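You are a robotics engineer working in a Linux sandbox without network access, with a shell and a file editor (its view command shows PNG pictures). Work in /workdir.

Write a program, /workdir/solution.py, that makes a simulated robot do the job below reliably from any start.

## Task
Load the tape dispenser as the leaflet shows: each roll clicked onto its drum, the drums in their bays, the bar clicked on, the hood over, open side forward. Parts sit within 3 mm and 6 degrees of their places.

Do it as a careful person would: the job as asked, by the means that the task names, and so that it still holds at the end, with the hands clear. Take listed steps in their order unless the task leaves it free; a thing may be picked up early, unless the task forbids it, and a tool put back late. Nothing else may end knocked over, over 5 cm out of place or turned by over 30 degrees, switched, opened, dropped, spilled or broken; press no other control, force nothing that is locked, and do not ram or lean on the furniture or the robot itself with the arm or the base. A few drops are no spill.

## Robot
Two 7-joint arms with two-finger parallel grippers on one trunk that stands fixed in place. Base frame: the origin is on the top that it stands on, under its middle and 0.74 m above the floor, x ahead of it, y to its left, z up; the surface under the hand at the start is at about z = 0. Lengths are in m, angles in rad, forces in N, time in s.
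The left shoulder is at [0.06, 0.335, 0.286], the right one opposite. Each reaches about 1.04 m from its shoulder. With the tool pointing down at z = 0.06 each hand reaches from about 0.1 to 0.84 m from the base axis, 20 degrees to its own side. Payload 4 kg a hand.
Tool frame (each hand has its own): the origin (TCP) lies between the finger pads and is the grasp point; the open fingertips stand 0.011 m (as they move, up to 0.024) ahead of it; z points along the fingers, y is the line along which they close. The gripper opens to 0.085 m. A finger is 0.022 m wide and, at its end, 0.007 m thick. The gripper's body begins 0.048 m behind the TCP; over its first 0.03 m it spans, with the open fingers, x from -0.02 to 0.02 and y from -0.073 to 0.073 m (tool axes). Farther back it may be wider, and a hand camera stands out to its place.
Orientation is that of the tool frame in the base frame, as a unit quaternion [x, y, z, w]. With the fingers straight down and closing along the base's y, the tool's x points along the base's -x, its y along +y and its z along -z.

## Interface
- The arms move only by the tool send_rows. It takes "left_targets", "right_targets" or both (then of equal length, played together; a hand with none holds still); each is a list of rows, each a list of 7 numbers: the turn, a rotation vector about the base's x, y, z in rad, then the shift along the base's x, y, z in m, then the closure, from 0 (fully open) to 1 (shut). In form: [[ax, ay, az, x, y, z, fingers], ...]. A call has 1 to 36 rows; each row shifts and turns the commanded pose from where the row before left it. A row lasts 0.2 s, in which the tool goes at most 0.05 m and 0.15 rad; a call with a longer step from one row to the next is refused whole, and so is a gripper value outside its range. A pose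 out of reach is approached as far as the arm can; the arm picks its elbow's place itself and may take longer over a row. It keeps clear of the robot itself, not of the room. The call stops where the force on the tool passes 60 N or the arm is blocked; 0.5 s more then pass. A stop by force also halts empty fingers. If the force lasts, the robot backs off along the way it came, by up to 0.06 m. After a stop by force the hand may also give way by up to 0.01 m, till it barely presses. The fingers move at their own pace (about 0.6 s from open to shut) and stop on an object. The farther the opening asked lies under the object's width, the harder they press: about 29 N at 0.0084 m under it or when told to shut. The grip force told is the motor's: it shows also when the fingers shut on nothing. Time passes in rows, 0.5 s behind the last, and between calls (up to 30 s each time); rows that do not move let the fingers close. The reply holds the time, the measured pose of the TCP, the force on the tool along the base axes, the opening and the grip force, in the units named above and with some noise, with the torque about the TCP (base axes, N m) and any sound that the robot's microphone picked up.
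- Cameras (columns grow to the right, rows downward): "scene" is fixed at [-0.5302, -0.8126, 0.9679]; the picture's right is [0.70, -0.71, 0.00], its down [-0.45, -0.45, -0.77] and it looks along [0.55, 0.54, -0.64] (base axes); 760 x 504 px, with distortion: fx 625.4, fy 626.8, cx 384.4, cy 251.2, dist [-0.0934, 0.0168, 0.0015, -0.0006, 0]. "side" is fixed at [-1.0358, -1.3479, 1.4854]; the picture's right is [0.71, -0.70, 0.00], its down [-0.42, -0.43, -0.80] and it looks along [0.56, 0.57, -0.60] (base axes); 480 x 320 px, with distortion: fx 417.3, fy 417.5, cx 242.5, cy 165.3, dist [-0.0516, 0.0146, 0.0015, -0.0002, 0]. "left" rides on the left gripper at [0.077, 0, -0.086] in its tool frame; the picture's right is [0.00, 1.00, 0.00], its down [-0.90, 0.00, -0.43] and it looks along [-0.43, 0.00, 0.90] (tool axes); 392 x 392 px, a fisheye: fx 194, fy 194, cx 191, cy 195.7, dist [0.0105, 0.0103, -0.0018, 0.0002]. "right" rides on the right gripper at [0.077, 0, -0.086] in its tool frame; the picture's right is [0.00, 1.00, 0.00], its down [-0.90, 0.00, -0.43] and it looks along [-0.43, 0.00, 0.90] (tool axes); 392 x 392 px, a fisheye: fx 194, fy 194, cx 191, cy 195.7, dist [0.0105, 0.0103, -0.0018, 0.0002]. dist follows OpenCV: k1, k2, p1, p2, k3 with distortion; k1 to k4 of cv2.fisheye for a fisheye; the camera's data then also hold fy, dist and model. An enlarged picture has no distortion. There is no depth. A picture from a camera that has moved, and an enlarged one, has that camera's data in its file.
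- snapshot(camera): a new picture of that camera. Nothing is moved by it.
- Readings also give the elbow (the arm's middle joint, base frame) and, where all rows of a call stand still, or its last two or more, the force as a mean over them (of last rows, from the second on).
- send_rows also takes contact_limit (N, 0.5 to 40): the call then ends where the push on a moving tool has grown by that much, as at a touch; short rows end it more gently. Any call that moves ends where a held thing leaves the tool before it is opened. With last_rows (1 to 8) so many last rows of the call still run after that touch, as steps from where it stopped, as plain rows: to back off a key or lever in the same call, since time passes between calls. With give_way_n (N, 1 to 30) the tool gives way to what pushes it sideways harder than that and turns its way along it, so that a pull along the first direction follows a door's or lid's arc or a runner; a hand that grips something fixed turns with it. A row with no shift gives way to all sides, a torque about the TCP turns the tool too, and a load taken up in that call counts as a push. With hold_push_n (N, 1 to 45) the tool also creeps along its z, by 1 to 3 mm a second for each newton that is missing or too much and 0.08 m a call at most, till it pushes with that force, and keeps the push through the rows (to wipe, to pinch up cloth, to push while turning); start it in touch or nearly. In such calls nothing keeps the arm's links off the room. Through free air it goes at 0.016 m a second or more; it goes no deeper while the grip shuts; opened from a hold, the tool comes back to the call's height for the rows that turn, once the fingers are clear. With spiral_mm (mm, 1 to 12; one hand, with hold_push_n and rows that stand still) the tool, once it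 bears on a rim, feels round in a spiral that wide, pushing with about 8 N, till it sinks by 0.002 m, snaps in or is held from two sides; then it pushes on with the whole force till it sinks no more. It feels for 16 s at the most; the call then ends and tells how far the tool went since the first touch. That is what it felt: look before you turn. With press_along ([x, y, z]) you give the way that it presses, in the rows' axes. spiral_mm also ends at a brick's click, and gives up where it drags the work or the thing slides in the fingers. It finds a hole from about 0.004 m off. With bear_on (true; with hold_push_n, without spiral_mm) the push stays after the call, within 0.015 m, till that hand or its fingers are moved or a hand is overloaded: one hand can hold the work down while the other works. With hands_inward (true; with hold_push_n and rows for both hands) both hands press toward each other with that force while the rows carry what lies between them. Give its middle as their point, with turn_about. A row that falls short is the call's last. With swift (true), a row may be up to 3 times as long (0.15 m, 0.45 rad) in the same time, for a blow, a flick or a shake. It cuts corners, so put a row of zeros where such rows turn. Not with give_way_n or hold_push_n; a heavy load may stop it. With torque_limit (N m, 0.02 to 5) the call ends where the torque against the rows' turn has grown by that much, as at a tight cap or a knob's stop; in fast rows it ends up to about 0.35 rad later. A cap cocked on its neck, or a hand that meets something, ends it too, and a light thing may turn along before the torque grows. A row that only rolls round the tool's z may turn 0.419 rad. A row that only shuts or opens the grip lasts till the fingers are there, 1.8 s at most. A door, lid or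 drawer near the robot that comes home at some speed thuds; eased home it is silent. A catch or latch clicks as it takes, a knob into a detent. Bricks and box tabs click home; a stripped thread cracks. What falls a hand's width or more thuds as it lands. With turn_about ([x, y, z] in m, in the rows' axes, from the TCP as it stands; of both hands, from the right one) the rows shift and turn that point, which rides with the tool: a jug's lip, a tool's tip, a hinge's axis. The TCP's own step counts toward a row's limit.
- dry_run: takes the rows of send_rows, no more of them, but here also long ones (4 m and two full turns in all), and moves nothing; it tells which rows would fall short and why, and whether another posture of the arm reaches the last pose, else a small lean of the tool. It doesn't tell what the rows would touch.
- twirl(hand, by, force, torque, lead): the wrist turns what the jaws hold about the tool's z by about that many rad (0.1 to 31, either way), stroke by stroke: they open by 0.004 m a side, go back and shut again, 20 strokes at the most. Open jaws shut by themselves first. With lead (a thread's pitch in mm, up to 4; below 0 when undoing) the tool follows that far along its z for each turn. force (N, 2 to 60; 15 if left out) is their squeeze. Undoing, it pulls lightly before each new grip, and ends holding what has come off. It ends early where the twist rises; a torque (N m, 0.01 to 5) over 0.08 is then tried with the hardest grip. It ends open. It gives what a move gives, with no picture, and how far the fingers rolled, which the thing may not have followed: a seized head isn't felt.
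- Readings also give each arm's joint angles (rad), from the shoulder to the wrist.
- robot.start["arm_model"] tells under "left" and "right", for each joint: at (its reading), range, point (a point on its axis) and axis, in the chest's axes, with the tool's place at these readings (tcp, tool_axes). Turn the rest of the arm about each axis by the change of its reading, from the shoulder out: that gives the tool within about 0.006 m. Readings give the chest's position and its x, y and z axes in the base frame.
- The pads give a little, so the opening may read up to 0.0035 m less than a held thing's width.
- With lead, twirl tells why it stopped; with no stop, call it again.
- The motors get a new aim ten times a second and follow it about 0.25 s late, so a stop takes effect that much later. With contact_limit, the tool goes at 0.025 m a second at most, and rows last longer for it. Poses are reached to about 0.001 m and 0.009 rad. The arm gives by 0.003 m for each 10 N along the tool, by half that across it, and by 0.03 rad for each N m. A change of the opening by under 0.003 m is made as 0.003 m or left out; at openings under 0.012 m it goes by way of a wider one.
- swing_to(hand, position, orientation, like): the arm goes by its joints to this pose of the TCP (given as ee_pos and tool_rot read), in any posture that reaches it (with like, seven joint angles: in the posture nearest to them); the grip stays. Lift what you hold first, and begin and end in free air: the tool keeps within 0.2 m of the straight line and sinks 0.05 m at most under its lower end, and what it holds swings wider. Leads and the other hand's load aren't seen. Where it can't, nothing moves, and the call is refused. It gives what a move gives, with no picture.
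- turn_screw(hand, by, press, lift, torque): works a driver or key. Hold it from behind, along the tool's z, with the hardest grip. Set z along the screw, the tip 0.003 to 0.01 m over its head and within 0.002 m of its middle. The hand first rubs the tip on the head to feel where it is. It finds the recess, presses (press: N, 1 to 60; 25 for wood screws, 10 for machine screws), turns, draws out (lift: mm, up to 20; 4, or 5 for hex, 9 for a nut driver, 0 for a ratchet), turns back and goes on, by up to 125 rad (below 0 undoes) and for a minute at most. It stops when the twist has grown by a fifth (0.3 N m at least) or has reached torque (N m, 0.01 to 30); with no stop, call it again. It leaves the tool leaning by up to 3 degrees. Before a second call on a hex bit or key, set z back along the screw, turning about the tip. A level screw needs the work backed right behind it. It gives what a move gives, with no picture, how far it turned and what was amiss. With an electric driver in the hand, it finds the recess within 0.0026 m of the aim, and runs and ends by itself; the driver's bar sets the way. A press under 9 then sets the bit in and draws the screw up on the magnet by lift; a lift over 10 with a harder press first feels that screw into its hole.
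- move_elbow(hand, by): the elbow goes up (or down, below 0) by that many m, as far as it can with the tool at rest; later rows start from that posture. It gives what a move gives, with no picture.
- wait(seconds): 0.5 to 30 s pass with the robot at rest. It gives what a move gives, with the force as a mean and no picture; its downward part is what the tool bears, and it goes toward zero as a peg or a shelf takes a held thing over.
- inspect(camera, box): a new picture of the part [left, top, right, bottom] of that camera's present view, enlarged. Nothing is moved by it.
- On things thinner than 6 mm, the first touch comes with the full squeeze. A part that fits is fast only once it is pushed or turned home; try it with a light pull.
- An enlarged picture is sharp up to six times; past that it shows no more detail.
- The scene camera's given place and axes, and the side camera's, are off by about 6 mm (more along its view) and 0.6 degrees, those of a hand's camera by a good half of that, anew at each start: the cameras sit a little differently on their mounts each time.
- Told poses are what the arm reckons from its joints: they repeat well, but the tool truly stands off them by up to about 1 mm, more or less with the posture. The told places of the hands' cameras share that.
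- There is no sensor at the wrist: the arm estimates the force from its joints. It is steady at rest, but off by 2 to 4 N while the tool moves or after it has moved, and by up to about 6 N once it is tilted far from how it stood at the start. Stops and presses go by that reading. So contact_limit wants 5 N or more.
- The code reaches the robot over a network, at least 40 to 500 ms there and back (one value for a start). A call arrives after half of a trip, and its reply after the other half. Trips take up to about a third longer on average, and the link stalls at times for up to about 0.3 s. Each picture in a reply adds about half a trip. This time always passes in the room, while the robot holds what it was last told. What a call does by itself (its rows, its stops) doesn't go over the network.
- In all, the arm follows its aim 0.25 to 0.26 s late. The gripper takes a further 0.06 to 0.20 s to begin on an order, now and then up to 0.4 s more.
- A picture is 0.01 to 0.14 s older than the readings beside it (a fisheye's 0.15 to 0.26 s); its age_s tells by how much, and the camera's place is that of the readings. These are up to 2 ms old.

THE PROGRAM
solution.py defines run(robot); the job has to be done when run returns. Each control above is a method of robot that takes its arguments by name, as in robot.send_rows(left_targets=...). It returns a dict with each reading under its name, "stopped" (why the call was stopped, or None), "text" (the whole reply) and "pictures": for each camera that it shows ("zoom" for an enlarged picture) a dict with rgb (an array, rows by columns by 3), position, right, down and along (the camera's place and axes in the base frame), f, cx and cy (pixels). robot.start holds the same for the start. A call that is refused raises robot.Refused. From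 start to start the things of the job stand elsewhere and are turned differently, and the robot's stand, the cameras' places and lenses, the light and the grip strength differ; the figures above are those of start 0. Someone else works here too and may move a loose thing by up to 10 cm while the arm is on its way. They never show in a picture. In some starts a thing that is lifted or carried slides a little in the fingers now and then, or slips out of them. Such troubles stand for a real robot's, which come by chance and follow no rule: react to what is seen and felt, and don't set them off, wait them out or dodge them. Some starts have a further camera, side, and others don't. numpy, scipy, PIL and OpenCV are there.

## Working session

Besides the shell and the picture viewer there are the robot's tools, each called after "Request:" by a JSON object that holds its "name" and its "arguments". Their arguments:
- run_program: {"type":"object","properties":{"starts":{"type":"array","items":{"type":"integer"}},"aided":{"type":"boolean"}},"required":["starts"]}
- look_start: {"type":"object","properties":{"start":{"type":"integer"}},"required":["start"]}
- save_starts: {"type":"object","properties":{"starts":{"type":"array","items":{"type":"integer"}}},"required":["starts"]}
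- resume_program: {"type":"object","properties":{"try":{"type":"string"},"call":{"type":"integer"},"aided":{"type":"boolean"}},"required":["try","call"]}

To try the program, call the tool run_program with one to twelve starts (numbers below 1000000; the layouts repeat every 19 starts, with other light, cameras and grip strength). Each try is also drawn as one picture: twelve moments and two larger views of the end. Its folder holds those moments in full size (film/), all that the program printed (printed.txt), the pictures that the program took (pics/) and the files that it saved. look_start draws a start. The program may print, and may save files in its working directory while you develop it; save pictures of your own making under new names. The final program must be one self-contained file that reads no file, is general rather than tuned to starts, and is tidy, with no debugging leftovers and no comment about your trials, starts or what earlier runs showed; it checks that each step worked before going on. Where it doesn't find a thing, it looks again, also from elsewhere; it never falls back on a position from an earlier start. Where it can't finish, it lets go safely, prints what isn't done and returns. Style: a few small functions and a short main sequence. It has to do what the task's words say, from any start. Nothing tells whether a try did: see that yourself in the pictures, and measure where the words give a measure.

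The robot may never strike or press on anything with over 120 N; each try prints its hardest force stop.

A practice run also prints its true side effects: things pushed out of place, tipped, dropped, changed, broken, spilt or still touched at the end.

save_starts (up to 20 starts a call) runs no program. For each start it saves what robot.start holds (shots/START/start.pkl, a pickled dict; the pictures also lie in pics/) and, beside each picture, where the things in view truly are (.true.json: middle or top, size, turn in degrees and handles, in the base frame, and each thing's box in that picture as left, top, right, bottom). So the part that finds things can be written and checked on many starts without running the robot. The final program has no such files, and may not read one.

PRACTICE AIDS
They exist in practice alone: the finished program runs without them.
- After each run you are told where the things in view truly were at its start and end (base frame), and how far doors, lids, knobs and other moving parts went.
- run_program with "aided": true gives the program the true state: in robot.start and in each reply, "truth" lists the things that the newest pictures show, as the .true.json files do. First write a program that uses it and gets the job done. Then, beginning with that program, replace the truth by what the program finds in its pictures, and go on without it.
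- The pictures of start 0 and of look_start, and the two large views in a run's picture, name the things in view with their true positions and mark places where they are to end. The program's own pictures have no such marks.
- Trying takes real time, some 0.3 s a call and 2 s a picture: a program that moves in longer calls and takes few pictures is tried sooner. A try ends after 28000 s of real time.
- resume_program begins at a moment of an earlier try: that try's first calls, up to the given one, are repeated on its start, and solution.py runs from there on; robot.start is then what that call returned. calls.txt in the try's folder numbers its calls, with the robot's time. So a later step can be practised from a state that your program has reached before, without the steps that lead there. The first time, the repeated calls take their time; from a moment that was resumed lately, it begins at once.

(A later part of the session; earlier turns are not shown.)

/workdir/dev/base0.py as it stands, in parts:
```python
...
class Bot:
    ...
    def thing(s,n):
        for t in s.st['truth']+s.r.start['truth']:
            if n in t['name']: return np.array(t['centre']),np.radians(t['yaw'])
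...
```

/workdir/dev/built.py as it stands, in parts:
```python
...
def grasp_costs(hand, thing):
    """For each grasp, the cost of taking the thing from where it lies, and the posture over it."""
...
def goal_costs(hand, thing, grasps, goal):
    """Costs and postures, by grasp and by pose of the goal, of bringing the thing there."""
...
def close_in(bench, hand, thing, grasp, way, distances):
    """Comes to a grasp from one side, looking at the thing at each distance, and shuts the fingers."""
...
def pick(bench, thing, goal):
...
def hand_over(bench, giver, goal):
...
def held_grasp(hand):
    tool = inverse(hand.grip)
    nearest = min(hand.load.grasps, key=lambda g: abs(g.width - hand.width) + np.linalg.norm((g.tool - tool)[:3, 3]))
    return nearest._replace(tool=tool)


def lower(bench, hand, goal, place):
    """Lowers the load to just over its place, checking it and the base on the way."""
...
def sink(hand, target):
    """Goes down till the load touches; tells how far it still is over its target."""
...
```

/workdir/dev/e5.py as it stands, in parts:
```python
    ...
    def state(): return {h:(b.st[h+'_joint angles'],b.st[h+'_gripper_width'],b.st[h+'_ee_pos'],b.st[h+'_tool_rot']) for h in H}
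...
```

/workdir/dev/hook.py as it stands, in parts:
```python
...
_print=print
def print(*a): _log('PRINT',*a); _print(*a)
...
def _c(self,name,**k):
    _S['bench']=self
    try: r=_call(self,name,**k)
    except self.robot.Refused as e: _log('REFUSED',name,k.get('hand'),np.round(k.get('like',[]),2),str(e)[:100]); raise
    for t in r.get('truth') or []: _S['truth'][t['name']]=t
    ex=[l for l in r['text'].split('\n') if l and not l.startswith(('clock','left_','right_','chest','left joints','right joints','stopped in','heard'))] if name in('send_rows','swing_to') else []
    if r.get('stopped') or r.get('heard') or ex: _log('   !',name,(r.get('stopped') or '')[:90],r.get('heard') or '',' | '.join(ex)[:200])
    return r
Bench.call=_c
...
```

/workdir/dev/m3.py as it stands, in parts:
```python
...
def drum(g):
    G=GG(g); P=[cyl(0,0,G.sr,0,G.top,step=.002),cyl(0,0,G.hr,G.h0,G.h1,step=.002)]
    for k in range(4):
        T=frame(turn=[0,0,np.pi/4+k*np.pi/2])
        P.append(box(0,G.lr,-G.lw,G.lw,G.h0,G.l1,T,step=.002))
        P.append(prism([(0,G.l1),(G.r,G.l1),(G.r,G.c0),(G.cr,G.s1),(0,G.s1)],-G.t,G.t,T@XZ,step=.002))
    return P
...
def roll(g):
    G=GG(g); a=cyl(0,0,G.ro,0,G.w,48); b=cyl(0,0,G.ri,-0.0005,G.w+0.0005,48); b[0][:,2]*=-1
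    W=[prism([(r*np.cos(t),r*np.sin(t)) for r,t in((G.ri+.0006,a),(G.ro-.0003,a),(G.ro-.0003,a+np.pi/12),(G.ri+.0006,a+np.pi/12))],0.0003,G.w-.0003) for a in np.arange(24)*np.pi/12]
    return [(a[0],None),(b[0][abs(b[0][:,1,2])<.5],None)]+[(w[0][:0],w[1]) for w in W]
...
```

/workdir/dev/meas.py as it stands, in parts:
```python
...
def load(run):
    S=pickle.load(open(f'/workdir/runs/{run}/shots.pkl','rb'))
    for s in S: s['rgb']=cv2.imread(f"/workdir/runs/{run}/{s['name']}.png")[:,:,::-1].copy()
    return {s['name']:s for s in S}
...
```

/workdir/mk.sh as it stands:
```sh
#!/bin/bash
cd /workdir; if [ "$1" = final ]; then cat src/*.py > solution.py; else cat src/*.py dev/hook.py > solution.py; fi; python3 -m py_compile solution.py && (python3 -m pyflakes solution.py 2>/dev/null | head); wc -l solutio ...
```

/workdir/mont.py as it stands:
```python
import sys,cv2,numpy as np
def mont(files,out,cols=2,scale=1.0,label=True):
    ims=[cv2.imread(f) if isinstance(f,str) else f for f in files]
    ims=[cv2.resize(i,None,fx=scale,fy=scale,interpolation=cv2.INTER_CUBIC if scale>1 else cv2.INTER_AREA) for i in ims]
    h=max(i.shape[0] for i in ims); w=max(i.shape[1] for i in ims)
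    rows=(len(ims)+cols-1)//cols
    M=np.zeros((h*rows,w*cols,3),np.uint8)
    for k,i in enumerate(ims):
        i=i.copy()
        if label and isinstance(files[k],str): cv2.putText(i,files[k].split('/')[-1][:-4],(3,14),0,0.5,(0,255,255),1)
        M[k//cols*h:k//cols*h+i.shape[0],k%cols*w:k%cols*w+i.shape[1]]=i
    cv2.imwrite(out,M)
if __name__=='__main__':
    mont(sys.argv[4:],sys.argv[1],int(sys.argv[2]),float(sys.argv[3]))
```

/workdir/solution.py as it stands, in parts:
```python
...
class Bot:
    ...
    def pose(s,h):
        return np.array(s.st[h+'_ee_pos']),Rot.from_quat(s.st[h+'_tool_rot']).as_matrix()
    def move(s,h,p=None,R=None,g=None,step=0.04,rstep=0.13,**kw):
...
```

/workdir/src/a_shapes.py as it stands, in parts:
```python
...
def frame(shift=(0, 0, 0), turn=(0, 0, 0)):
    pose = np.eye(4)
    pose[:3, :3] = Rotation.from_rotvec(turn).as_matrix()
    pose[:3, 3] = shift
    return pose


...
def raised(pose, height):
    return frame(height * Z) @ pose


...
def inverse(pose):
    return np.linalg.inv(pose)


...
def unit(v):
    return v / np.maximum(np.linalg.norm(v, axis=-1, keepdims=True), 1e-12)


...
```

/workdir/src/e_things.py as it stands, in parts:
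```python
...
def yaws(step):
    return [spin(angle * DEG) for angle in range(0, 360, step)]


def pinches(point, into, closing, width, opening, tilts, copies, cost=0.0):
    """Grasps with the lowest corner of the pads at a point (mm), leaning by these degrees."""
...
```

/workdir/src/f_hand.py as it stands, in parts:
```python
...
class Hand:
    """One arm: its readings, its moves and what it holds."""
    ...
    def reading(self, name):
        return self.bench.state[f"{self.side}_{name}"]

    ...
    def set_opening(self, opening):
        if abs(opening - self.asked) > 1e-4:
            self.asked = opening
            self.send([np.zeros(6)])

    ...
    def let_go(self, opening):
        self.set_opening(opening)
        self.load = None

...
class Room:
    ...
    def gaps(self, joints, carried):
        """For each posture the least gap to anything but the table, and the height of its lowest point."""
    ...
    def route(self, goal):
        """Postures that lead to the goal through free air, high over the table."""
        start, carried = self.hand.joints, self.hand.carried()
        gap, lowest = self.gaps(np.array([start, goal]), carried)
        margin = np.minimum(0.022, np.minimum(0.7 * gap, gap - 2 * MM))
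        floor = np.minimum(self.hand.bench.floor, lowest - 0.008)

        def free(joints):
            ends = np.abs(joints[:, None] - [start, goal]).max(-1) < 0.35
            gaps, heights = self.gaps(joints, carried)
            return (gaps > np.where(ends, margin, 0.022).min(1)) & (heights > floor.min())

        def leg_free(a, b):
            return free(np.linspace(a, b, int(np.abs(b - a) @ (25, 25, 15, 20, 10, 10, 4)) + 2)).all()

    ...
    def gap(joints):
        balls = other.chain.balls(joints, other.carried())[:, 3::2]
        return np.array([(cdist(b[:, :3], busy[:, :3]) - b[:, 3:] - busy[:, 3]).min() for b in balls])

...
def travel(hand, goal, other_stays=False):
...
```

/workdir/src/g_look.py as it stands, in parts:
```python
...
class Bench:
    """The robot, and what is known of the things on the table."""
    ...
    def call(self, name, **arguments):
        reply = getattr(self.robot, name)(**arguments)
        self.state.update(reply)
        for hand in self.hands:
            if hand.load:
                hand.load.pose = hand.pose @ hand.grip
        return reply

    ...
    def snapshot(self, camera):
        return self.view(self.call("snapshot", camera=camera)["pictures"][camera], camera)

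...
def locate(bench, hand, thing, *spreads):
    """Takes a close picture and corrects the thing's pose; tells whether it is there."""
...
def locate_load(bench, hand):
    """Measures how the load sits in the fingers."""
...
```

```bash
cd /workdir && python3 - <<'EOF'
s=open('dev/hook.py').read()
s=s.replace("""    _S['bench']=self
    try: r=_call""","""    _S['bench']=self
    with open('state.pkl','ab') as f:
        if not _S.get('dumped'):
            _S['dumped']=1; st=dict(self.robot.start); st['pictures']={c:{**p,'rgb':p['rgb'].shape} for c,p in st['pictures'].items()}; _pk.dump(st,f)
        _pk.dump(dict(clock=self.state['clock'],things={n:(t.pose,t.sure) for n,t in self.things.items()},mounts=dict(self.mounts),floor=self.floor,
            hands=[(h.asked,h.load and h.load.name,h.grip,h.width) for h in self.hands]),f)
    try: r=_call""")
open('dev/hook.py','w').write(s)
EOF
cat > dev/res.py <<'EOF'
"""res.py RUN CLOCK BODYFILE: builds solution.py that goes on from the first call of RUN ending at or after CLOCK"""
import sys,pickle,base64,glob,os,numpy as np
run,clock,body=sys.argv[1],float(sys.argv[2]),sys.argv[3]
d=glob.glob(f'/workdir/runs/{run}*')[0]
def stream(p):
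    out=[]
    with open(p,'rb') as f:
        while True:
            try: out.append(pickle.load(f))
            except EOFError: return out
calls=[l.split() for l in open(d+'/calls.txt')]
n,t=next((int(c[0]),float(c[1])) for c in calls if float(c[1])>=clock-0.051)
if os.path.exists(d+'/state.pkl'):
    S=stream(d+'/state.pkl'); start=S[0]; st=next((s for s in S[1:] if s['clock']>=t-0.12),S[-1])
    later=[s for s in S[1:] if s['clock']<t-0.12]
    if later: st['hands']=[(a[0],*b[1:]) for a,b in zip(later[-1]['hands'],st['hands'])]
else:
    start=pickle.load(open('/workdir/shots/0/start.pkl','rb')); start['pictures']={c:{**p,'rgb':p['rgb'].shape} for c,p in start['pictures'].items()}
    F=stream(d+'/fits.pkl')[57]
    st=dict(things={k:(p,p is not None) for k,p in F['things'].items()},mounts=F['mounts'],floor=0.125,hands=[(0.03,None,None,0),(0.0303,None,None,0)])
src=''.join(open(f).read() for f in sorted(glob.glob('/workdir/src/*.py')))+open('/workdir/dev/hook.py').read()
src+=f"""
import base64
_start,_st=_pk.loads(base64.b64decode({base64.b64encode(pickle.dumps((start,st)))!r}))
{open(body).read()}
def _run(robot):
    now=dict(robot.start)
    for p in _start['pictures'].values(): p['rgb']=np.zeros(p['rgb'],np.uint8)
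    robot.start=_start; b=Bench(robot); b.state.update(now); b.floor=_st['floor']; b.mounts.update(_st['mounts']); _S['bench']=b
    for n,(p,s) in _st['things'].items(): b.things[n].pose,b.things[n].sure=p,s
    for h,(a,l,g,w) in zip(b.hands,_st['hands']): h.asked,h.load,h.grip,h.width=a,l and b.things[l],g,w
    body(b)
"""
open('/workdir/solution.py','w').write(src); print(os.path.basename(d),'call',n,'at',t)
EOF
cat > dev/r1.py <<'EOF'
def body(b):
    def tr(tag,h,rn,dn,W):
        tt=b.robot.snapshot(camera=h.side)['truth']; ro=[t for t in tt if rn in t['name']][0]; dr=[t for t in tt if dn in t['name']][0]
        d=(np.array(ro['centre'])-dr['centre'])*1000; _print(rn,tag,'roll-drum',d[:2],'bottom',ro['centre'][2]*1000-W/2,'tilt',ro['tilt'],dr['tilt'],'F',h.reading('ft_force'),h.opening)
    for colour,rn in (('red','medium'),('blue','wide')):
        W=ROLL_WIDTH[colour]; drum,roll=b.things[f'{colour} drum'],b.things[f'{W} mm roll']
        flip = frame((0, 0, W * MM), np.pi * X)
        roll.grasps=pinches((0, 41.7, max(2, W - 30)), -Z, Y, 7.5, 24, (0, 15, 30, 45, 58), yaws(15) + [turn @ flip for turn in yaws(15)])
        ends = (frame((0, 0, (ROLL_SEAT + W) * MM)), frame((0, 0, (ROLL_SEAT + 2 * W) * MM), np.pi * X))
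        goal = Goal(drum, [turn @ end for turn in yaws(15) for end in ends], (0.1, 0.008))
        pick(b,roll,goal); h=[h for h in b.hands if h.load][0]
        if goal_costs(h, roll, [held_grasp(h)], goal)[0].min()==np.inf: hand_over(b,h,goal); h=h.other
        cost, joints = goal_costs(h, roll, [held_grasp(h)], goal)
        tools=drum.pose@np.array(goal.poses)@inverse(h.grip); y=tools[:,:3,1]@drum.pose[:3,:3]
        cost=cost[0]+5*np.abs(np.cos(2*np.arctan2(y[:,1],y[:,0]))); k=np.argmin(cost)
        travel(h, joints[0, k]); target = lower(b, h, goal, goal.poses[k]); tr('over',h,rn,colour,W)
        sink(h,target); tr('set',h,rn,colour,W)
        h.let_go(0.012); tr('cage',h,rn,colour,W); b.call('wait',seconds=1); tr('later',h,rn,colour,W)
        h.set_opening(0.02); h.move(raised(h.pose,0.04),speed=0.006); tr('up',h,rn,colour,W); h.move(raised(h.pose,0.1))
        locate(b,h,roll,LOOSE)
EOF
python3 dev/res.py 008 311.0 dev/r1.py
```

```text
008_start0 call 150 at 311.0
```

Request:
{"name": "resume_program", "arguments": {"try": "008_start0", "call": 150, "aided": true}}

```text
start 0: the program ran to its end; ended at 422 s after 76 calls; force stops 0; side effects: none; picture: runs/012_start0/film.png
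truly, at the start (base frame, m): bench tape dispenser middle [0.244, -0.004, 0.042], turned 168.0 degrees; yellow drum middle [0.416, 0.412, 0.023], turned -105.0 degrees; red drum middle [0.389, 0.314, 0.029], turned -105.0 degrees; blue drum middle [0.362, 0.216, 0.035], turned -105.0 degrees; clear dust hood middle [0.394, -0.314, 0.068], turned -96.0 degrees; narrow tape roll middle [0.22, 0.457, 0.006], turned -78.0 degrees; medium tape roll middle [0.194, 0.219, 0.012], turned 33.0 degrees; wide tape roll middle [0.167, -0.235, 0.018], turned -107.0 degrees; tape rest bar middle [0.168, -0.464, 0.006], turned -44.0 degrees; leaflet middle [0.603, 0.048, 0.133], turned -93.0 degrees; loading board middle [0.389, 0.314, 0.007], turned -105.0 degrees
truly, at the end (base frame, m): bench tape dispenser middle [0.244, -0.004, 0.042], turned 168.0 degrees; yellow drum middle [0.299, -0.033, 0.07], turned -103.0 degrees; red drum middle [0.389, 0.314, 0.029], turned -105.0 degrees; blue drum middle [0.362, 0.216, 0.035], turned -106.0 degrees; clear dust hood middle [0.394, -0.314, 0.068], turned -96.0 degrees; narrow tape roll middle [0.299, -0.033, 0.07], turned -103.0 degrees; medium tape roll middle [0.388, 0.309, 0.041], turned -87.0 degrees; wide tape roll middle [0.36, 0.211, 0.06], turned -6.0 degrees; tape rest bar middle [0.168, -0.464, 0.006], turned -44.0 degrees; loading board middle [0.389, 0.314, 0.007], turned -105.0 degrees; leaflet middle [0.603, 0.048, 0.133], turned -93.0 degrees
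medium over roll-drum [0. 1.] bottom 49.0 tilt 0 0 F [1.7, 0.5, 0.0] 0.0076
medium set roll-drum [1. 1.] bottom 41.0 tilt 0 0 F [1.2, 0.0, 2.5] 0.0076
medium cage roll-drum [-1. -5.] bottom 29.0 tilt 21 0 F [1.6, 0.0, -0.3] 0.0115
medium later roll-drum [-1. -5.] bottom 29.0 tilt 21 0 F [1.6, 0.1, -0.4] 0.0115
medium up roll-drum [-1. -5.] bottom 29.0 tilt 21 0 F [2.6, 0.5, -1.0] 0.0196
wide over roll-drum [-1. -1.] bottom 62.0 tilt 1 0 F [1.2, -0.3, 0.5] 0.0076
wide set roll-drum [ 0. -2.] bottom 54.0 tilt 0 0 F [-0.7, -3.2, 0.8] 0.0076
wide cage roll-drum [-2. -5.] bottom 43.0 tilt 15 0 F [-0.4, -3.4, 1.4] 0.0115
wide later roll-drum [-2. -5.] bottom 42.0 tilt 15 0 F [-0.4, -3.4, 1.6] 0.0115
wide up roll-drum [-2. -5.] bottom 42.0 tilt 15 0 F [1.1, -2.1, 1.5] 0.0196
```

```bash
cd /workdir && python3 - <<'EOF'
s=open('dev/r1.py').read()
s=s.replace("""        sink(h,target); tr('set'""","""        inward=unit((roll.centre-h.pose[:3,3])*(1,1,0)); inward=h.pose[:3,1]*np.sign(h.pose[:3,1]@inward); sh=frame(5*MM*inward)
        h.move(sh@h.pose); sink(h,raised(sh@target,-1.5*MM)); tr('set'""")
s=s.replace("""        h.set_opening(0.02);""","""        for k in range(4): h.move(frame(-1.7*MM*inward)@h.pose); tr('out',h,rn,colour,W)
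        h.set_opening(0.02);""")
open('dev/r1.py','w').write(s)
EOF
python3 dev/res.py 008 311.0 dev/r1.py
```

```text
008_start0 call 150 at 311.0
```

Request:
{"name": "resume_program", "arguments": {"try": "008_start0", "call": 150, "aided": true}}

```text
start 0: the program ran to its end; ended at 431 s after 91 calls; force stops 0; side effects: none; picture: runs/013_start0/film.png
truly, at the start (base frame, m): bench tape dispenser middle [0.244, -0.004, 0.042], turned 168.0 degrees; yellow drum middle [0.416, 0.412, 0.023], turned -105.0 degrees; red drum middle [0.389, 0.314, 0.029], turned -105.0 degrees; blue drum middle [0.362, 0.216, 0.035], turned -105.0 degrees; clear dust hood middle [0.394, -0.314, 0.068], turned -96.0 degrees; narrow tape roll middle [0.22, 0.457, 0.006], turned -78.0 degrees; medium tape roll middle [0.194, 0.219, 0.012], turned 33.0 degrees; wide tape roll middle [0.167, -0.235, 0.018], turned -107.0 degrees; tape rest bar middle [0.168, -0.464, 0.006], turned -44.0 degrees; leaflet middle [0.603, 0.048, 0.133], turned -93.0 degrees; loading board middle [0.389, 0.314, 0.007], turned -105.0 degrees
truly, at the end (base frame, m): bench tape dispenser middle [0.244, -0.004, 0.042], turned 168.0 degrees; yellow drum middle [0.299, -0.033, 0.07], turned -103.0 degrees; red drum middle [0.389, 0.314, 0.029], turned -106.0 degrees; blue drum middle [0.362, 0.217, 0.035], turned -106.0 degrees; clear dust hood middle [0.394, -0.314, 0.068], turned -96.0 degrees; narrow tape roll middle [0.299, -0.033, 0.07], turned -103.0 degrees; medium tape roll middle [0.389, 0.314, 0.03], turned -88.0 degrees; wide tape roll middle [0.358, 0.212, 0.06], turned -5.0 degrees; tape rest bar middle [0.168, -0.464, 0.006], turned -44.0 degrees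; loading board middle [0.389, 0.314, 0.007], turned -105.0 degrees; leaflet middle [0.603, 0.048, 0.133], turned -93.0 degrees
medium over roll-drum [0. 0.] bottom 49.0 tilt 0 0 F [1.7, 0.0, -1.5] 0.0076
medium set roll-drum [1. 5.] bottom 40.0 tilt 0 0 F [1.7, 0.1, 2.9] 0.0076
medium cage roll-drum [1. 5.] bottom 36.0 tilt 9 0 F [3.0, 0.3, 0.5] 0.012
medium later roll-drum [1. 5.] bottom 36.0 tilt 9 0 F [3.0, 0.2, 0.6] 0.012
medium out roll-drum [1. 4.] bottom 36.0 tilt 9 0 F [2.8, 0.2, 0.2] 0.012
medium out roll-drum [1. 2.] bottom 36.0 tilt 9 0 F [2.4, 1.1, -0.3] 0.0115
medium out roll-drum [0. 0.] bottom 18.0 tilt 0 0 F [2.4, 0.6, 0.1] 0.0115
medium out roll-drum [0. 0.] bottom 18.0 tilt 0 0 F [1.8, 1.7, 0.1] 0.0115
medium up roll-drum [0. 0.] bottom 18.0 tilt 0 0 F [0.7, 0.2, -0.6] 0.0196
wide over roll-drum [-1. -1.] bottom 64.0 tilt 0 0 F [-0.2, -0.6, 2.7] 0.0076
wide set roll-drum [ 4. -3.] bottom 53.0 tilt 0 0 F [0.2, -0.3, 3.1] 0.0076
wide cage roll-drum [ 1. -6.] bottom 44.0 tilt 14 0 F [0.5, -0.6, 0.4] 0.012
wide later roll-drum [ 0. -6.] bottom 44.0 tilt 13 0 F [0.5, -0.7, 0.3] 0.012
wide out roll-drum [ 0. -5.] bottom 44.0 tilt 14 0 F [0.4, -0.2, -0.3] 0.0115
wide out roll-drum [-1. -4.] bottom 43.0 tilt 14 0 F [2.4, -1.7, 0.0] 0.0115
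wide out roll-drum [-2. -4.] bottom 42.0 tilt 15 0 F [1.7, -0.9, -0.8] 0.0115
wide out roll-drum [-4. -5.] bottom 42.0 tilt 16 0 F [0.6, -0.3, 0.3] 0.0115
wide up roll-drum [-4. -5.] bottom 42.0 tilt 16 0 F [0.9, -0.4, 1.0] 0.0196
```

```bash
cd /workdir && cat > dev/r2.py <<'EOF'
def body(b):
    def tru(h,rn,dn):
        tt=b.robot.snapshot(camera=h.side)['truth']; ro=[t for t in tt if rn in t['name']][0]; dr=[t for t in tt if dn in t['name']][0]
        return ro,dr,(np.array(ro['centre'])-dr['centre'])*1000
    def light(h,lo,hi,tries):
        for w in tries:
            h.asked=0; h.set_opening(w*MM); f=h.reading('finger_force')
            if lo<=f<=hi: break
            h.set_opening(0.013)
        return f
    mode={}
    def take(self,thing,grasp):
        mode['f']=light(self,*mode['m']); self.load, self.grip, self.width = thing, inverse(self.pose) @ thing.pose, self.opening
    Hand.take_hold=take
    L=(3.5,7,(6.5,7,6,6.8,6.2)); VL=(0.9,3,(8.2,8.4,8,8.3,8.1,7.9,8.5,8.2,8,8.3))
    for colour,rn in (('blue','wide'),):
        W=ROLL_WIDTH[colour]; drum,roll=b.things[f'{colour} drum'],b.things[f'{W} mm roll']
        flip = frame((0, 0, W * MM), np.pi * X)
        roll.grasps=pinches((0, 41.7, max(2, W - 26)), -Z, Y, 7.5, 24, (0, 15, 30, 45, 58), yaws(15) + [turn @ flip for turn in yaws(15)])
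        ends = (frame((0, 0, (ROLL_SEAT + W) * MM)), frame((0, 0, (ROLL_SEAT + 2 * W) * MM), np.pi * X))
        goal = Goal(drum, [turn @ end for turn in yaws(15) for end in ends], (0.1, 0.008))
        home=roll.pose.copy()
        for m,ex,ey in ((L,0,0),(L,2,0),(L,0,2),(L,0,-2),(VL,0,0),(VL,2,0),(VL,0,-2),(VL,0,2)):
            mode['m']=m; pick(b,roll,goal); h=[h for h in b.hands if h.load][0]; over=h.joints; t0=h.pose@frame()
            cost, joints = goal_costs(h, roll, [held_grasp(h)], goal)
            tools=drum.pose@np.array(goal.poses)@inverse(h.grip); y=tools[:,:3,1]@drum.pose[:3,:3]
            cost=cost[0]+5*np.abs(np.cos(2*np.arctan2(y[:,1],y[:,0]))); k=np.argmin(cost)
            travel(h, joints[0, k]); target = lower(b, h, goal, goal.poses[k]); ro,dr,d=tru(h,rn,colour)
            inward=h.pose[:3,1]*np.sign(h.pose[:3,1]@(roll.centre-h.pose[:3,3])); across=np.cross(Z,inward)
            out=f"F {mode['f']} err {ex},{ey} vis {d@across:.1f} {d@inward:.1f} z {ro['centre'][2]*1000-W/2-25-W:.0f} tilt {ro['tilt']}"
            sh=frame(-d*(1,1,0)*MM+((2 if m is L else 0.8)+ey)*MM*inward+ex*MM*across)
            h.move(sh@h.pose); left=sink(h,raised(sh@target,-(5 if m is L else 16)*MM)); ro,dr,d=tru(h,rn,colour)
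            out+=f" | left {left*1000:.1f} at {d@across:.1f} {d@inward:.1f} in {17+W-ro['centre'][2]*1000+W/2:.0f} tilt {ro['tilt']} {dr['tilt']}"
            h.let_go(0.013); h.set_opening(0.02); h.move(raised(h.pose,0.04),speed=0.006); h.move(raised(h.pose,0.07)); ro,dr,d=tru(h,rn,colour)
            _print(out,f"| end {d@across:.1f} {d@inward:.1f} in {17+W-ro['centre'][2]*1000+W/2:.0f} tilt {ro['tilt']}")
            roll.pose=frame(np.array(ro['centre'])-Z*W/2*MM)
            if ro['tilt']>3: roll.pose=frame(ro['centre'],np.radians(ro['tilt'])*unit(np.cross(Z,d)))@frame(-Z*W/2*MM)
            locate(b,h,roll,KNOWN*(1,1,1,4,4,4)); locate(b,h,drum,KNOWN)
            mode['m']=VL; o=h.other; keep=o.chain.solve
            cost,joints=grasp_costs(h,roll); tools=roll.pose@np.array([g.tool for g in roll.grasps]); y=tools[:,:3,1]@drum.pose[:3,:3]
            cost=cost+5*np.abs(np.cos(2*np.arctan2(y[:,1],y[:,0])))+np.abs(joints-h.joints).max(1); k=np.argmin(cost); g=roll.grasps[k]
            h.set_opening(0.02); travel(h,joints[k]); close_in(b,h,roll,g,Z,(0.05,)); h.move(raised(h.pose,0.05),speed=0.005); h.move(raised(h.pose,0.08))
            ro,dr,d=tru(h,rn,colour); _print('   off: F',mode['f'],ro['centre'],ro['tilt'],dr['centre'],dr['tilt'])
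            if dr['centre'][2]>0.04 or ro['centre'][2]<0.1: return
            locate_load(b,h); gl=Goal(type('B',(),{'pose':home})(),yaws(15),(0.1,)); cost,joints=goal_costs(h,roll,[held_grasp(h)],gl); k=np.argmin(cost[0])
            travel(h,joints[0,k]); locate_load(b,h); t=home@gl.poses[k]@inverse(h.grip); h.move(raised(t,0.012),speed=0.015); sink(h,t); h.let_go(0.02); h.move(raised(h.pose,0.13),speed=0.015); locate(b,h,roll,LYING)
EOF
python3 dev/res.py 008 311.0 dev/r2.py
```

```text
008_start0 call 150 at 311.0
```

Request:
{"name": "resume_program", "arguments": {"try": "008_start0", "call": 150, "aided": true}}

```text
start 0: the program ran to its end; ended at 381 s after 44 calls; force stops 1, the hardest at 69 N; side effects: feed roll wide is still touched; picture: runs/014_start0/film.png
truly, at the start (base frame, m): bench tape dispenser middle [0.244, -0.004, 0.042], turned 168.0 degrees; yellow drum middle [0.416, 0.412, 0.023], turned -105.0 degrees; red drum middle [0.389, 0.314, 0.029], turned -105.0 degrees; blue drum middle [0.362, 0.216, 0.035], turned -105.0 degrees; clear dust hood middle [0.394, -0.314, 0.068], turned -96.0 degrees; narrow tape roll middle [0.22, 0.457, 0.006], turned -78.0 degrees; medium tape roll middle [0.194, 0.219, 0.012], turned 33.0 degrees; wide tape roll middle [0.167, -0.235, 0.018], turned -107.0 degrees; tape rest bar middle [0.168, -0.464, 0.006], turned -44.0 degrees; leaflet middle [0.603, 0.048, 0.133], turned -93.0 degrees; loading board middle [0.389, 0.314, 0.007], turned -105.0 degrees
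truly, at the end (base frame, m): bench tape dispenser middle [0.244, -0.004, 0.042], turned 168.0 degrees; yellow drum middle [0.299, -0.033, 0.07], turned -103.0 degrees; red drum middle [0.388, 0.316, 0.029], turned -108.0 degrees; blue drum middle [0.357, 0.218, 0.035], turned -111.0 degrees; clear dust hood middle [0.394, -0.314, 0.068], turned -96.0 degrees; narrow tape roll middle [0.299, -0.033, 0.07], turned -103.0 degrees; medium tape roll middle [0.194, 0.219, 0.012], turned 33.0 degrees; wide tape roll middle [0.357, 0.218, 0.037], turned -57.0 degrees; tape rest bar middle [0.168, -0.464, 0.006], turned -44.0 degrees; leaflet middle [0.603, 0.048, 0.133], turned -93.0 degrees; loading board middle [0.387, 0.316, 0.007], turned -107.0 degrees; sealed tape carton middle [0.61, 0.53, 0.055], turned -84.0 degrees
F 5.4 err 0,0 vis 1.0 0.2 z 1 tilt 0 | left 0.6 at 0.3 1.3 in 3 tilt 1 0 | end 0.0 0.0 in 35 tilt 0
EXC Trouble("the left arm didn't get through")
```

```bash
cd /workdir && cut -c1-200 runs/014_start0/log.txt | head -40
```

```text
  311.0 pick 36 mm roll
  315.2 travel left [1.31 0.74 0.   1.24 0.   1.17 0.  ] [ 0.21 -0.22  0.16] 0deg
  326.9   fit#1 36 mm roll l1 share 0.97 d [-0.03 -0.26  0.49] 0.4deg err [0.18 0.87 0.62] tilt 0.3/0 yaw 0.2/-107.0 0.1s
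  329.6   fit#2 36 mm roll l1 share 0.92 d [-0.07  0.24  0.03] 0.2deg err [0.11 1.1  0.64] tilt 0.3/0 yaw 0.0/-107.0 0.1s
  340.6 travel left [ 0.22  0.2   0.    2.07 -0.01  0.88  0.06] [0.37 0.26 0.19] 0deg
  345.4   fit#3 36 mm roll l1 share 0.74 d [-1.41  0.57 -0.26] 0.5deg err [-0.15  0.29  0.33] tilt 0.3/0 yaw 59.3/-49.0 0.1s
  345.4   fit#4 blue drum l1 share 0.82 d [-0.36 -0.19  0.6 ] 0.2deg err [-0.18  0.41  0.99] tilt 0.1/0 yaw 29.6/-105.0 0.1s
  353.7   fit#5 36 mm roll l1 share 0.80 d [ 0.09  0.36 -0.31] 0.1deg err [-0.65  0.51 -0.25] tilt 0.4/0 yaw 59.7/-49.0 0.1s
  353.7   fit#6 blue drum l1 share 0.77 d [-0.02  0.16 -0.23] 0.2deg err [-0.2   0.57  0.77] tilt 0.3/0 yaw 29.5/-105.0 0.1s
  357.0 sink off [ 0.47  0.49 13.08] [-0.07 -0.3  -0.19]
  359.7    ! send_rows stopped in row 8 (left hand): the force on the tool changed by as much as was asked; the c  
  359.7  -> sink off [-0.33  0.09  0.58] [-0.07 -0.3  -0.07] F [0.6, 0.0, 3.4]
  366.0   fit#7 36 mm roll l1 share 0.92 d [-1.01  0.5   0.49] 1.1deg err [-1.01  0.5   0.49] tilt 0.4/0 yaw -1.0/-51.0 0.1s
  366.0   fit#8 blue drum l1 share 0.87 d [-0.5   0.04  0.87] 0.1deg err [-0.69  0.61  1.64] tilt 0.2/0 yaw 29.4/-105.0 0.1s
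  366.0 travel left [ 1.2   1.74  0.01  2.49  2.14  1.97 -1.48] [ 0.4   0.12 -0.01] 75deg
  372.8 REFUSED swing_to left [ 1.16  1.38  0.04  2.43  1.75  1.89 -1.16] it found no way there; nothing moved
  372.8 REFUSED swing_to left [ 0.93  1.08  0.04  2.34  1.31  1.64 -0.86] it found no way there; nothing moved
  380.6    ! swing_to stopped (left hand): the force on the tool passed its limit at 69 N (the readings are from  stops so far: 1, the hardest at 69 N | stopped (left hand): the force on the tool pass
  380.6 Traceback (most recent call last):
  File "solution.py", line 1661, in run
    try: _run(robot)
         ~~~~^^^^^^^
  File "solution.py", line 1720, in _run
    body(b)
    ~~~~^^^
  File "solution.py", line 1708, in body
    h.set_opening(0.02); travel(h,joints[k]); close_in(b,h,roll,g,Z,(0.05,)); h.move(raised(h.pose,0.05),speed=0.005); h.move(raised(h.pose,0.08))
                         ~~~~~~^^^^^^^^^^^^^
  File "solution.py", line 1634, in g
    _log(name,show(*a,**k)); t0=_t.process_time(); r=f(*a,**k); x=after(r,*a,**k)
                                                     ~^^^^^^^^
  File "solution.py", line 958, in travel
    hand.swing(leg)
    ~~~~~~~~~~^^^^^
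  File "solution.py", line 802, in swing
    raise Trouble(f"the {self.side} arm didn't get through")
<run_path>.Trouble: the left arm didn't get through

  380.6 END cpu 7.088444633
```

View /workdir/runs/014_start0/film.png

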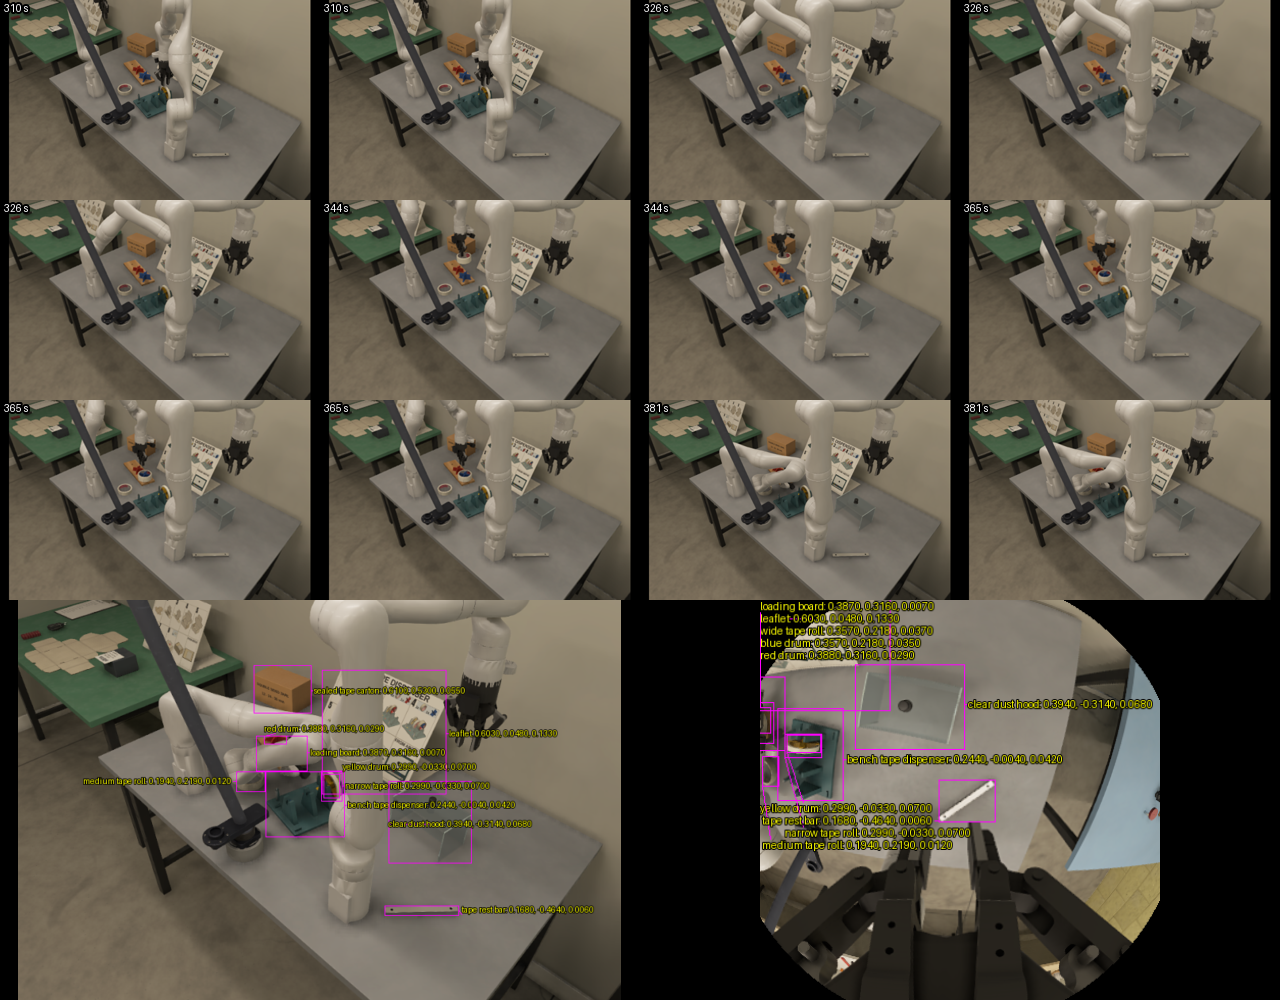

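```bash
cd /workdir && python3 - <<'EOF'
s=open('src/f_hand.py').read()
s=s.replace("""        gap, lowest = self.gaps(np.array([start, goal]), carried)
""","""        gap, lowest = self.gaps(np.array([start, goal]), carried)
        if gap[1] < -2 * MM or lowest[1] < 0.03:
            return None
""")
open('src/f_hand.py','w').write(s)
s=open('dev/r2.py').read()
s=s.replace("-Z, Y, 7.5, 24,","-Z, Y, 7.5, 17,").replace("((L,0,0),(L,2,0)","((L,2,0)").replace("g=roll.grasps[k]\n","g=roll.grasps[k]; assert cost[k]<np.inf\n").replace("h.set_opening(0.02); travel","h.set_opening(0.017); travel").replace("h.set_opening(0.02); h.move","h.set_opening(0.017); h.move")
open('dev/r2.py','w').write(s)
EOF
python3 dev/res.py 008 311.0 dev/r2.py
```

```text
008_start0 call 150 at 311.0
```

Request:
{"name": "resume_program", "arguments": {"try": "008_start0", "call": 150, "aided": true}}

```text
start 0: the program ran to its end; ended at 407 s after 65 calls; force stops 0; side effects: none; picture: runs/015_start0/film.png
truly, at the start (base frame, m): bench tape dispenser middle [0.244, -0.004, 0.042], turned 168.0 degrees; yellow drum middle [0.416, 0.412, 0.023], turned -105.0 degrees; red drum middle [0.389, 0.314, 0.029], turned -105.0 degrees; blue drum middle [0.362, 0.216, 0.035], turned -105.0 degrees; clear dust hood middle [0.394, -0.314, 0.068], turned -96.0 degrees; narrow tape roll middle [0.22, 0.457, 0.006], turned -78.0 degrees; medium tape roll middle [0.194, 0.219, 0.012], turned 33.0 degrees; wide tape roll middle [0.167, -0.235, 0.018], turned -107.0 degrees; tape rest bar middle [0.168, -0.464, 0.006], turned -44.0 degrees; leaflet middle [0.603, 0.048, 0.133], turned -93.0 degrees; loading board middle [0.389, 0.314, 0.007], turned -105.0 degrees
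truly, at the end (base frame, m): bench tape dispenser middle [0.244, -0.004, 0.042], turned 168.0 degrees; yellow drum middle [0.299, -0.033, 0.07], turned -103.0 degrees; red drum middle [0.388, 0.315, 0.029], turned -106.0 degrees; blue drum middle [0.36, 0.217, 0.035], turned -105.0 degrees; clear dust hood middle [0.394, -0.314, 0.068], turned -96.0 degrees; narrow tape roll middle [0.299, -0.033, 0.07], turned -103.0 degrees; medium tape roll middle [0.194, 0.219, 0.012], turned 33.0 degrees; wide tape roll middle [0.36, 0.217, 0.036], turned -44.0 degrees; tape rest bar middle [0.168, -0.464, 0.006], turned -44.0 degrees; loading board middle [0.388, 0.315, 0.007], turned -106.0 degrees; leaflet middle [0.603, 0.048, 0.133], turned -93.0 degrees; sealed tape carton middle [0.61, 0.53, 0.055], turned -84.0 degrees
F 5.0 err 2,0 vis 1.0 0.2 z 1 tilt 0 | left 0.8 at 0.3 1.3 in 3 tilt 1 0 | end 0.0 0.0 in 35 tilt 0
   off: F 13.4 [0.36, 0.217, 0.036] 0 [0.36, 0.217, 0.035] 0
```

```bash
cd /workdir && ls runs/002_start5/*.png runs/003_start12/*.png runs/004_start14/*.png | tr '\n' ' '; cat dev/e1.py | head -30
```

```text
runs/002_start5/disp.png runs/002_start5/drum.png runs/002_start5/film.png runs/002_start5/l.png runs/002_start5/l2.png runs/002_start5/leaf.png runs/002_start5/leaf0.png runs/002_start5/leaf1.png runs/002_start5/leaf2.png runs/002_start5/leaf3.png runs/002_start5/leaf4.png runs/002_start5/leaf5.png runs/003_start12/d0.png runs/003_start12/d1.png runs/003_start12/d2.png runs/003_start12/d3.png runs/003_start12/d4.png runs/003_start12/d5.png runs/003_start12/d6.png runs/003_start12/dz0.png runs/003_start12/dz1.png runs/003_start12/dz2.png runs/003_start12/dz3.png runs/003_start12/dz4.png runs/003_start12/dz5.png runs/003_start12/dz6.png runs/003_start12/film.png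 runs/003_start12/full.png runs/003_start12/grip.png runs/004_start14/bar0.png runs/004_start14/bar1.png runs/004_start14/bar2.png runs/004_start14/bar3.png runs/004_start14/blue0.png runs/004_start14/blue1.png runs/004_start14/blue2.png runs/004_start14/board1.png runs/004_start14/d0.png runs/004_start14/d0z0.png runs/004_start14/d0z1.png runs/004_start14/d0z2.png runs/004_start14/d0z3.png runs/004_start14/d1.png runs/004_start14/d1z0.png runs/004_start14/d1z1.png runs/004_start14/d1z2.png runs/004_start14/d1z3.png runs/004_start14/d2.png runs/004_start14/d2z0.png runs/004_start14/d2z1.png runs/004_start14/d2z2.png runs/004_start14/d2z3.png runs/004_start14/d3.png runs/004_start14/d3z0.png runs/004_start14/d3z1.png runs/004_start14/d3z2.png runs/004_start14/d3z3.png runs/004_start14/d4.png runs/004_start14/d4z0.png runs/004_start14/d4z1.png runs/004_start14/d4z2.png runs/004_start14/d4z3.png runs/004_start14/d5.png runs/004_start14/d5z0.png runs/004_start14/d5z1.png runs/004_start14/d5z2.png runs/004_start14/d5z3.png runs/004_start14/d6.png runs/004_start14/d6z0.png runs/004_start14/d6z1.png runs/004_start14/d6z2.png runs/004_start14/d6z3.png runs/004_start14/d7.png runs/004_start14/d7z0.png runs/004_start14/d7z1.png runs/004_start14/d7z2.png runs/004_start14/d7z3.png runs/004_start14/film.png runs/004_start14/hood0.png runs/004_start14/hood0z0.png runs/004_start14/hood1.png runs/004_start14/hood1z0.png runs/004_start14/hood2.png runs/004_start14/hood2z0.png runs/004_start14/hood3.png runs/004_start14/hood3z0.png runs/004_start14/hood4.png runs/004_start14/hood4z0.png runs/004_start14/hood5.png runs/004_start14/hood5z0.png runs/004_start14/red1.png runs/004_start14/red2.png runs/004_start14/red3.png runs/004_start14/wide0.png runs/004_start14/wide1.png runs/004_start14/yel0.png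 runs/004_start14/yel1.png runs/004_start14/yel2.png def run(robot):
    b=Bot(robot); t0=time.time()
    d,yaw=b.thing('dispenser')
    b.move('right',[0.35,-0.5,0.35])
    print(robot.dry_run(left_targets=[[0,0,0,0.7,0,0,0]])['text'])
    k=0
    for a in (180,235,290,345,400,455,500):
        a=np.radians(a); 
        R=down(a)
        b.move('left',[d[0]+0.045*np.cos(a),d[1]+0.045*np.sin(a),0.16],R)
        print(b.st['left_joint angles'],b.st['left_ee_pos'],b.st['clock'],time.time()-t0)
        b.look('left',[d[0],d[1],0.03],0.14,f'd{k}'); 
        b.look('left',[d[0],d[1],0.07],0.075,f'dz{k}'); 
        k+=1
    p,R=b.pose('left')
    b.look('left',p+[0,0,0.08],0.16,'grip','scene')
    b.snap('left','full')
    print(time.time()-t0)
```

```bash
cd /workdir && python3 mont.py view/a.png 1 2.2 runs/002_start5/leaf.png
```

```text
(no output)
```

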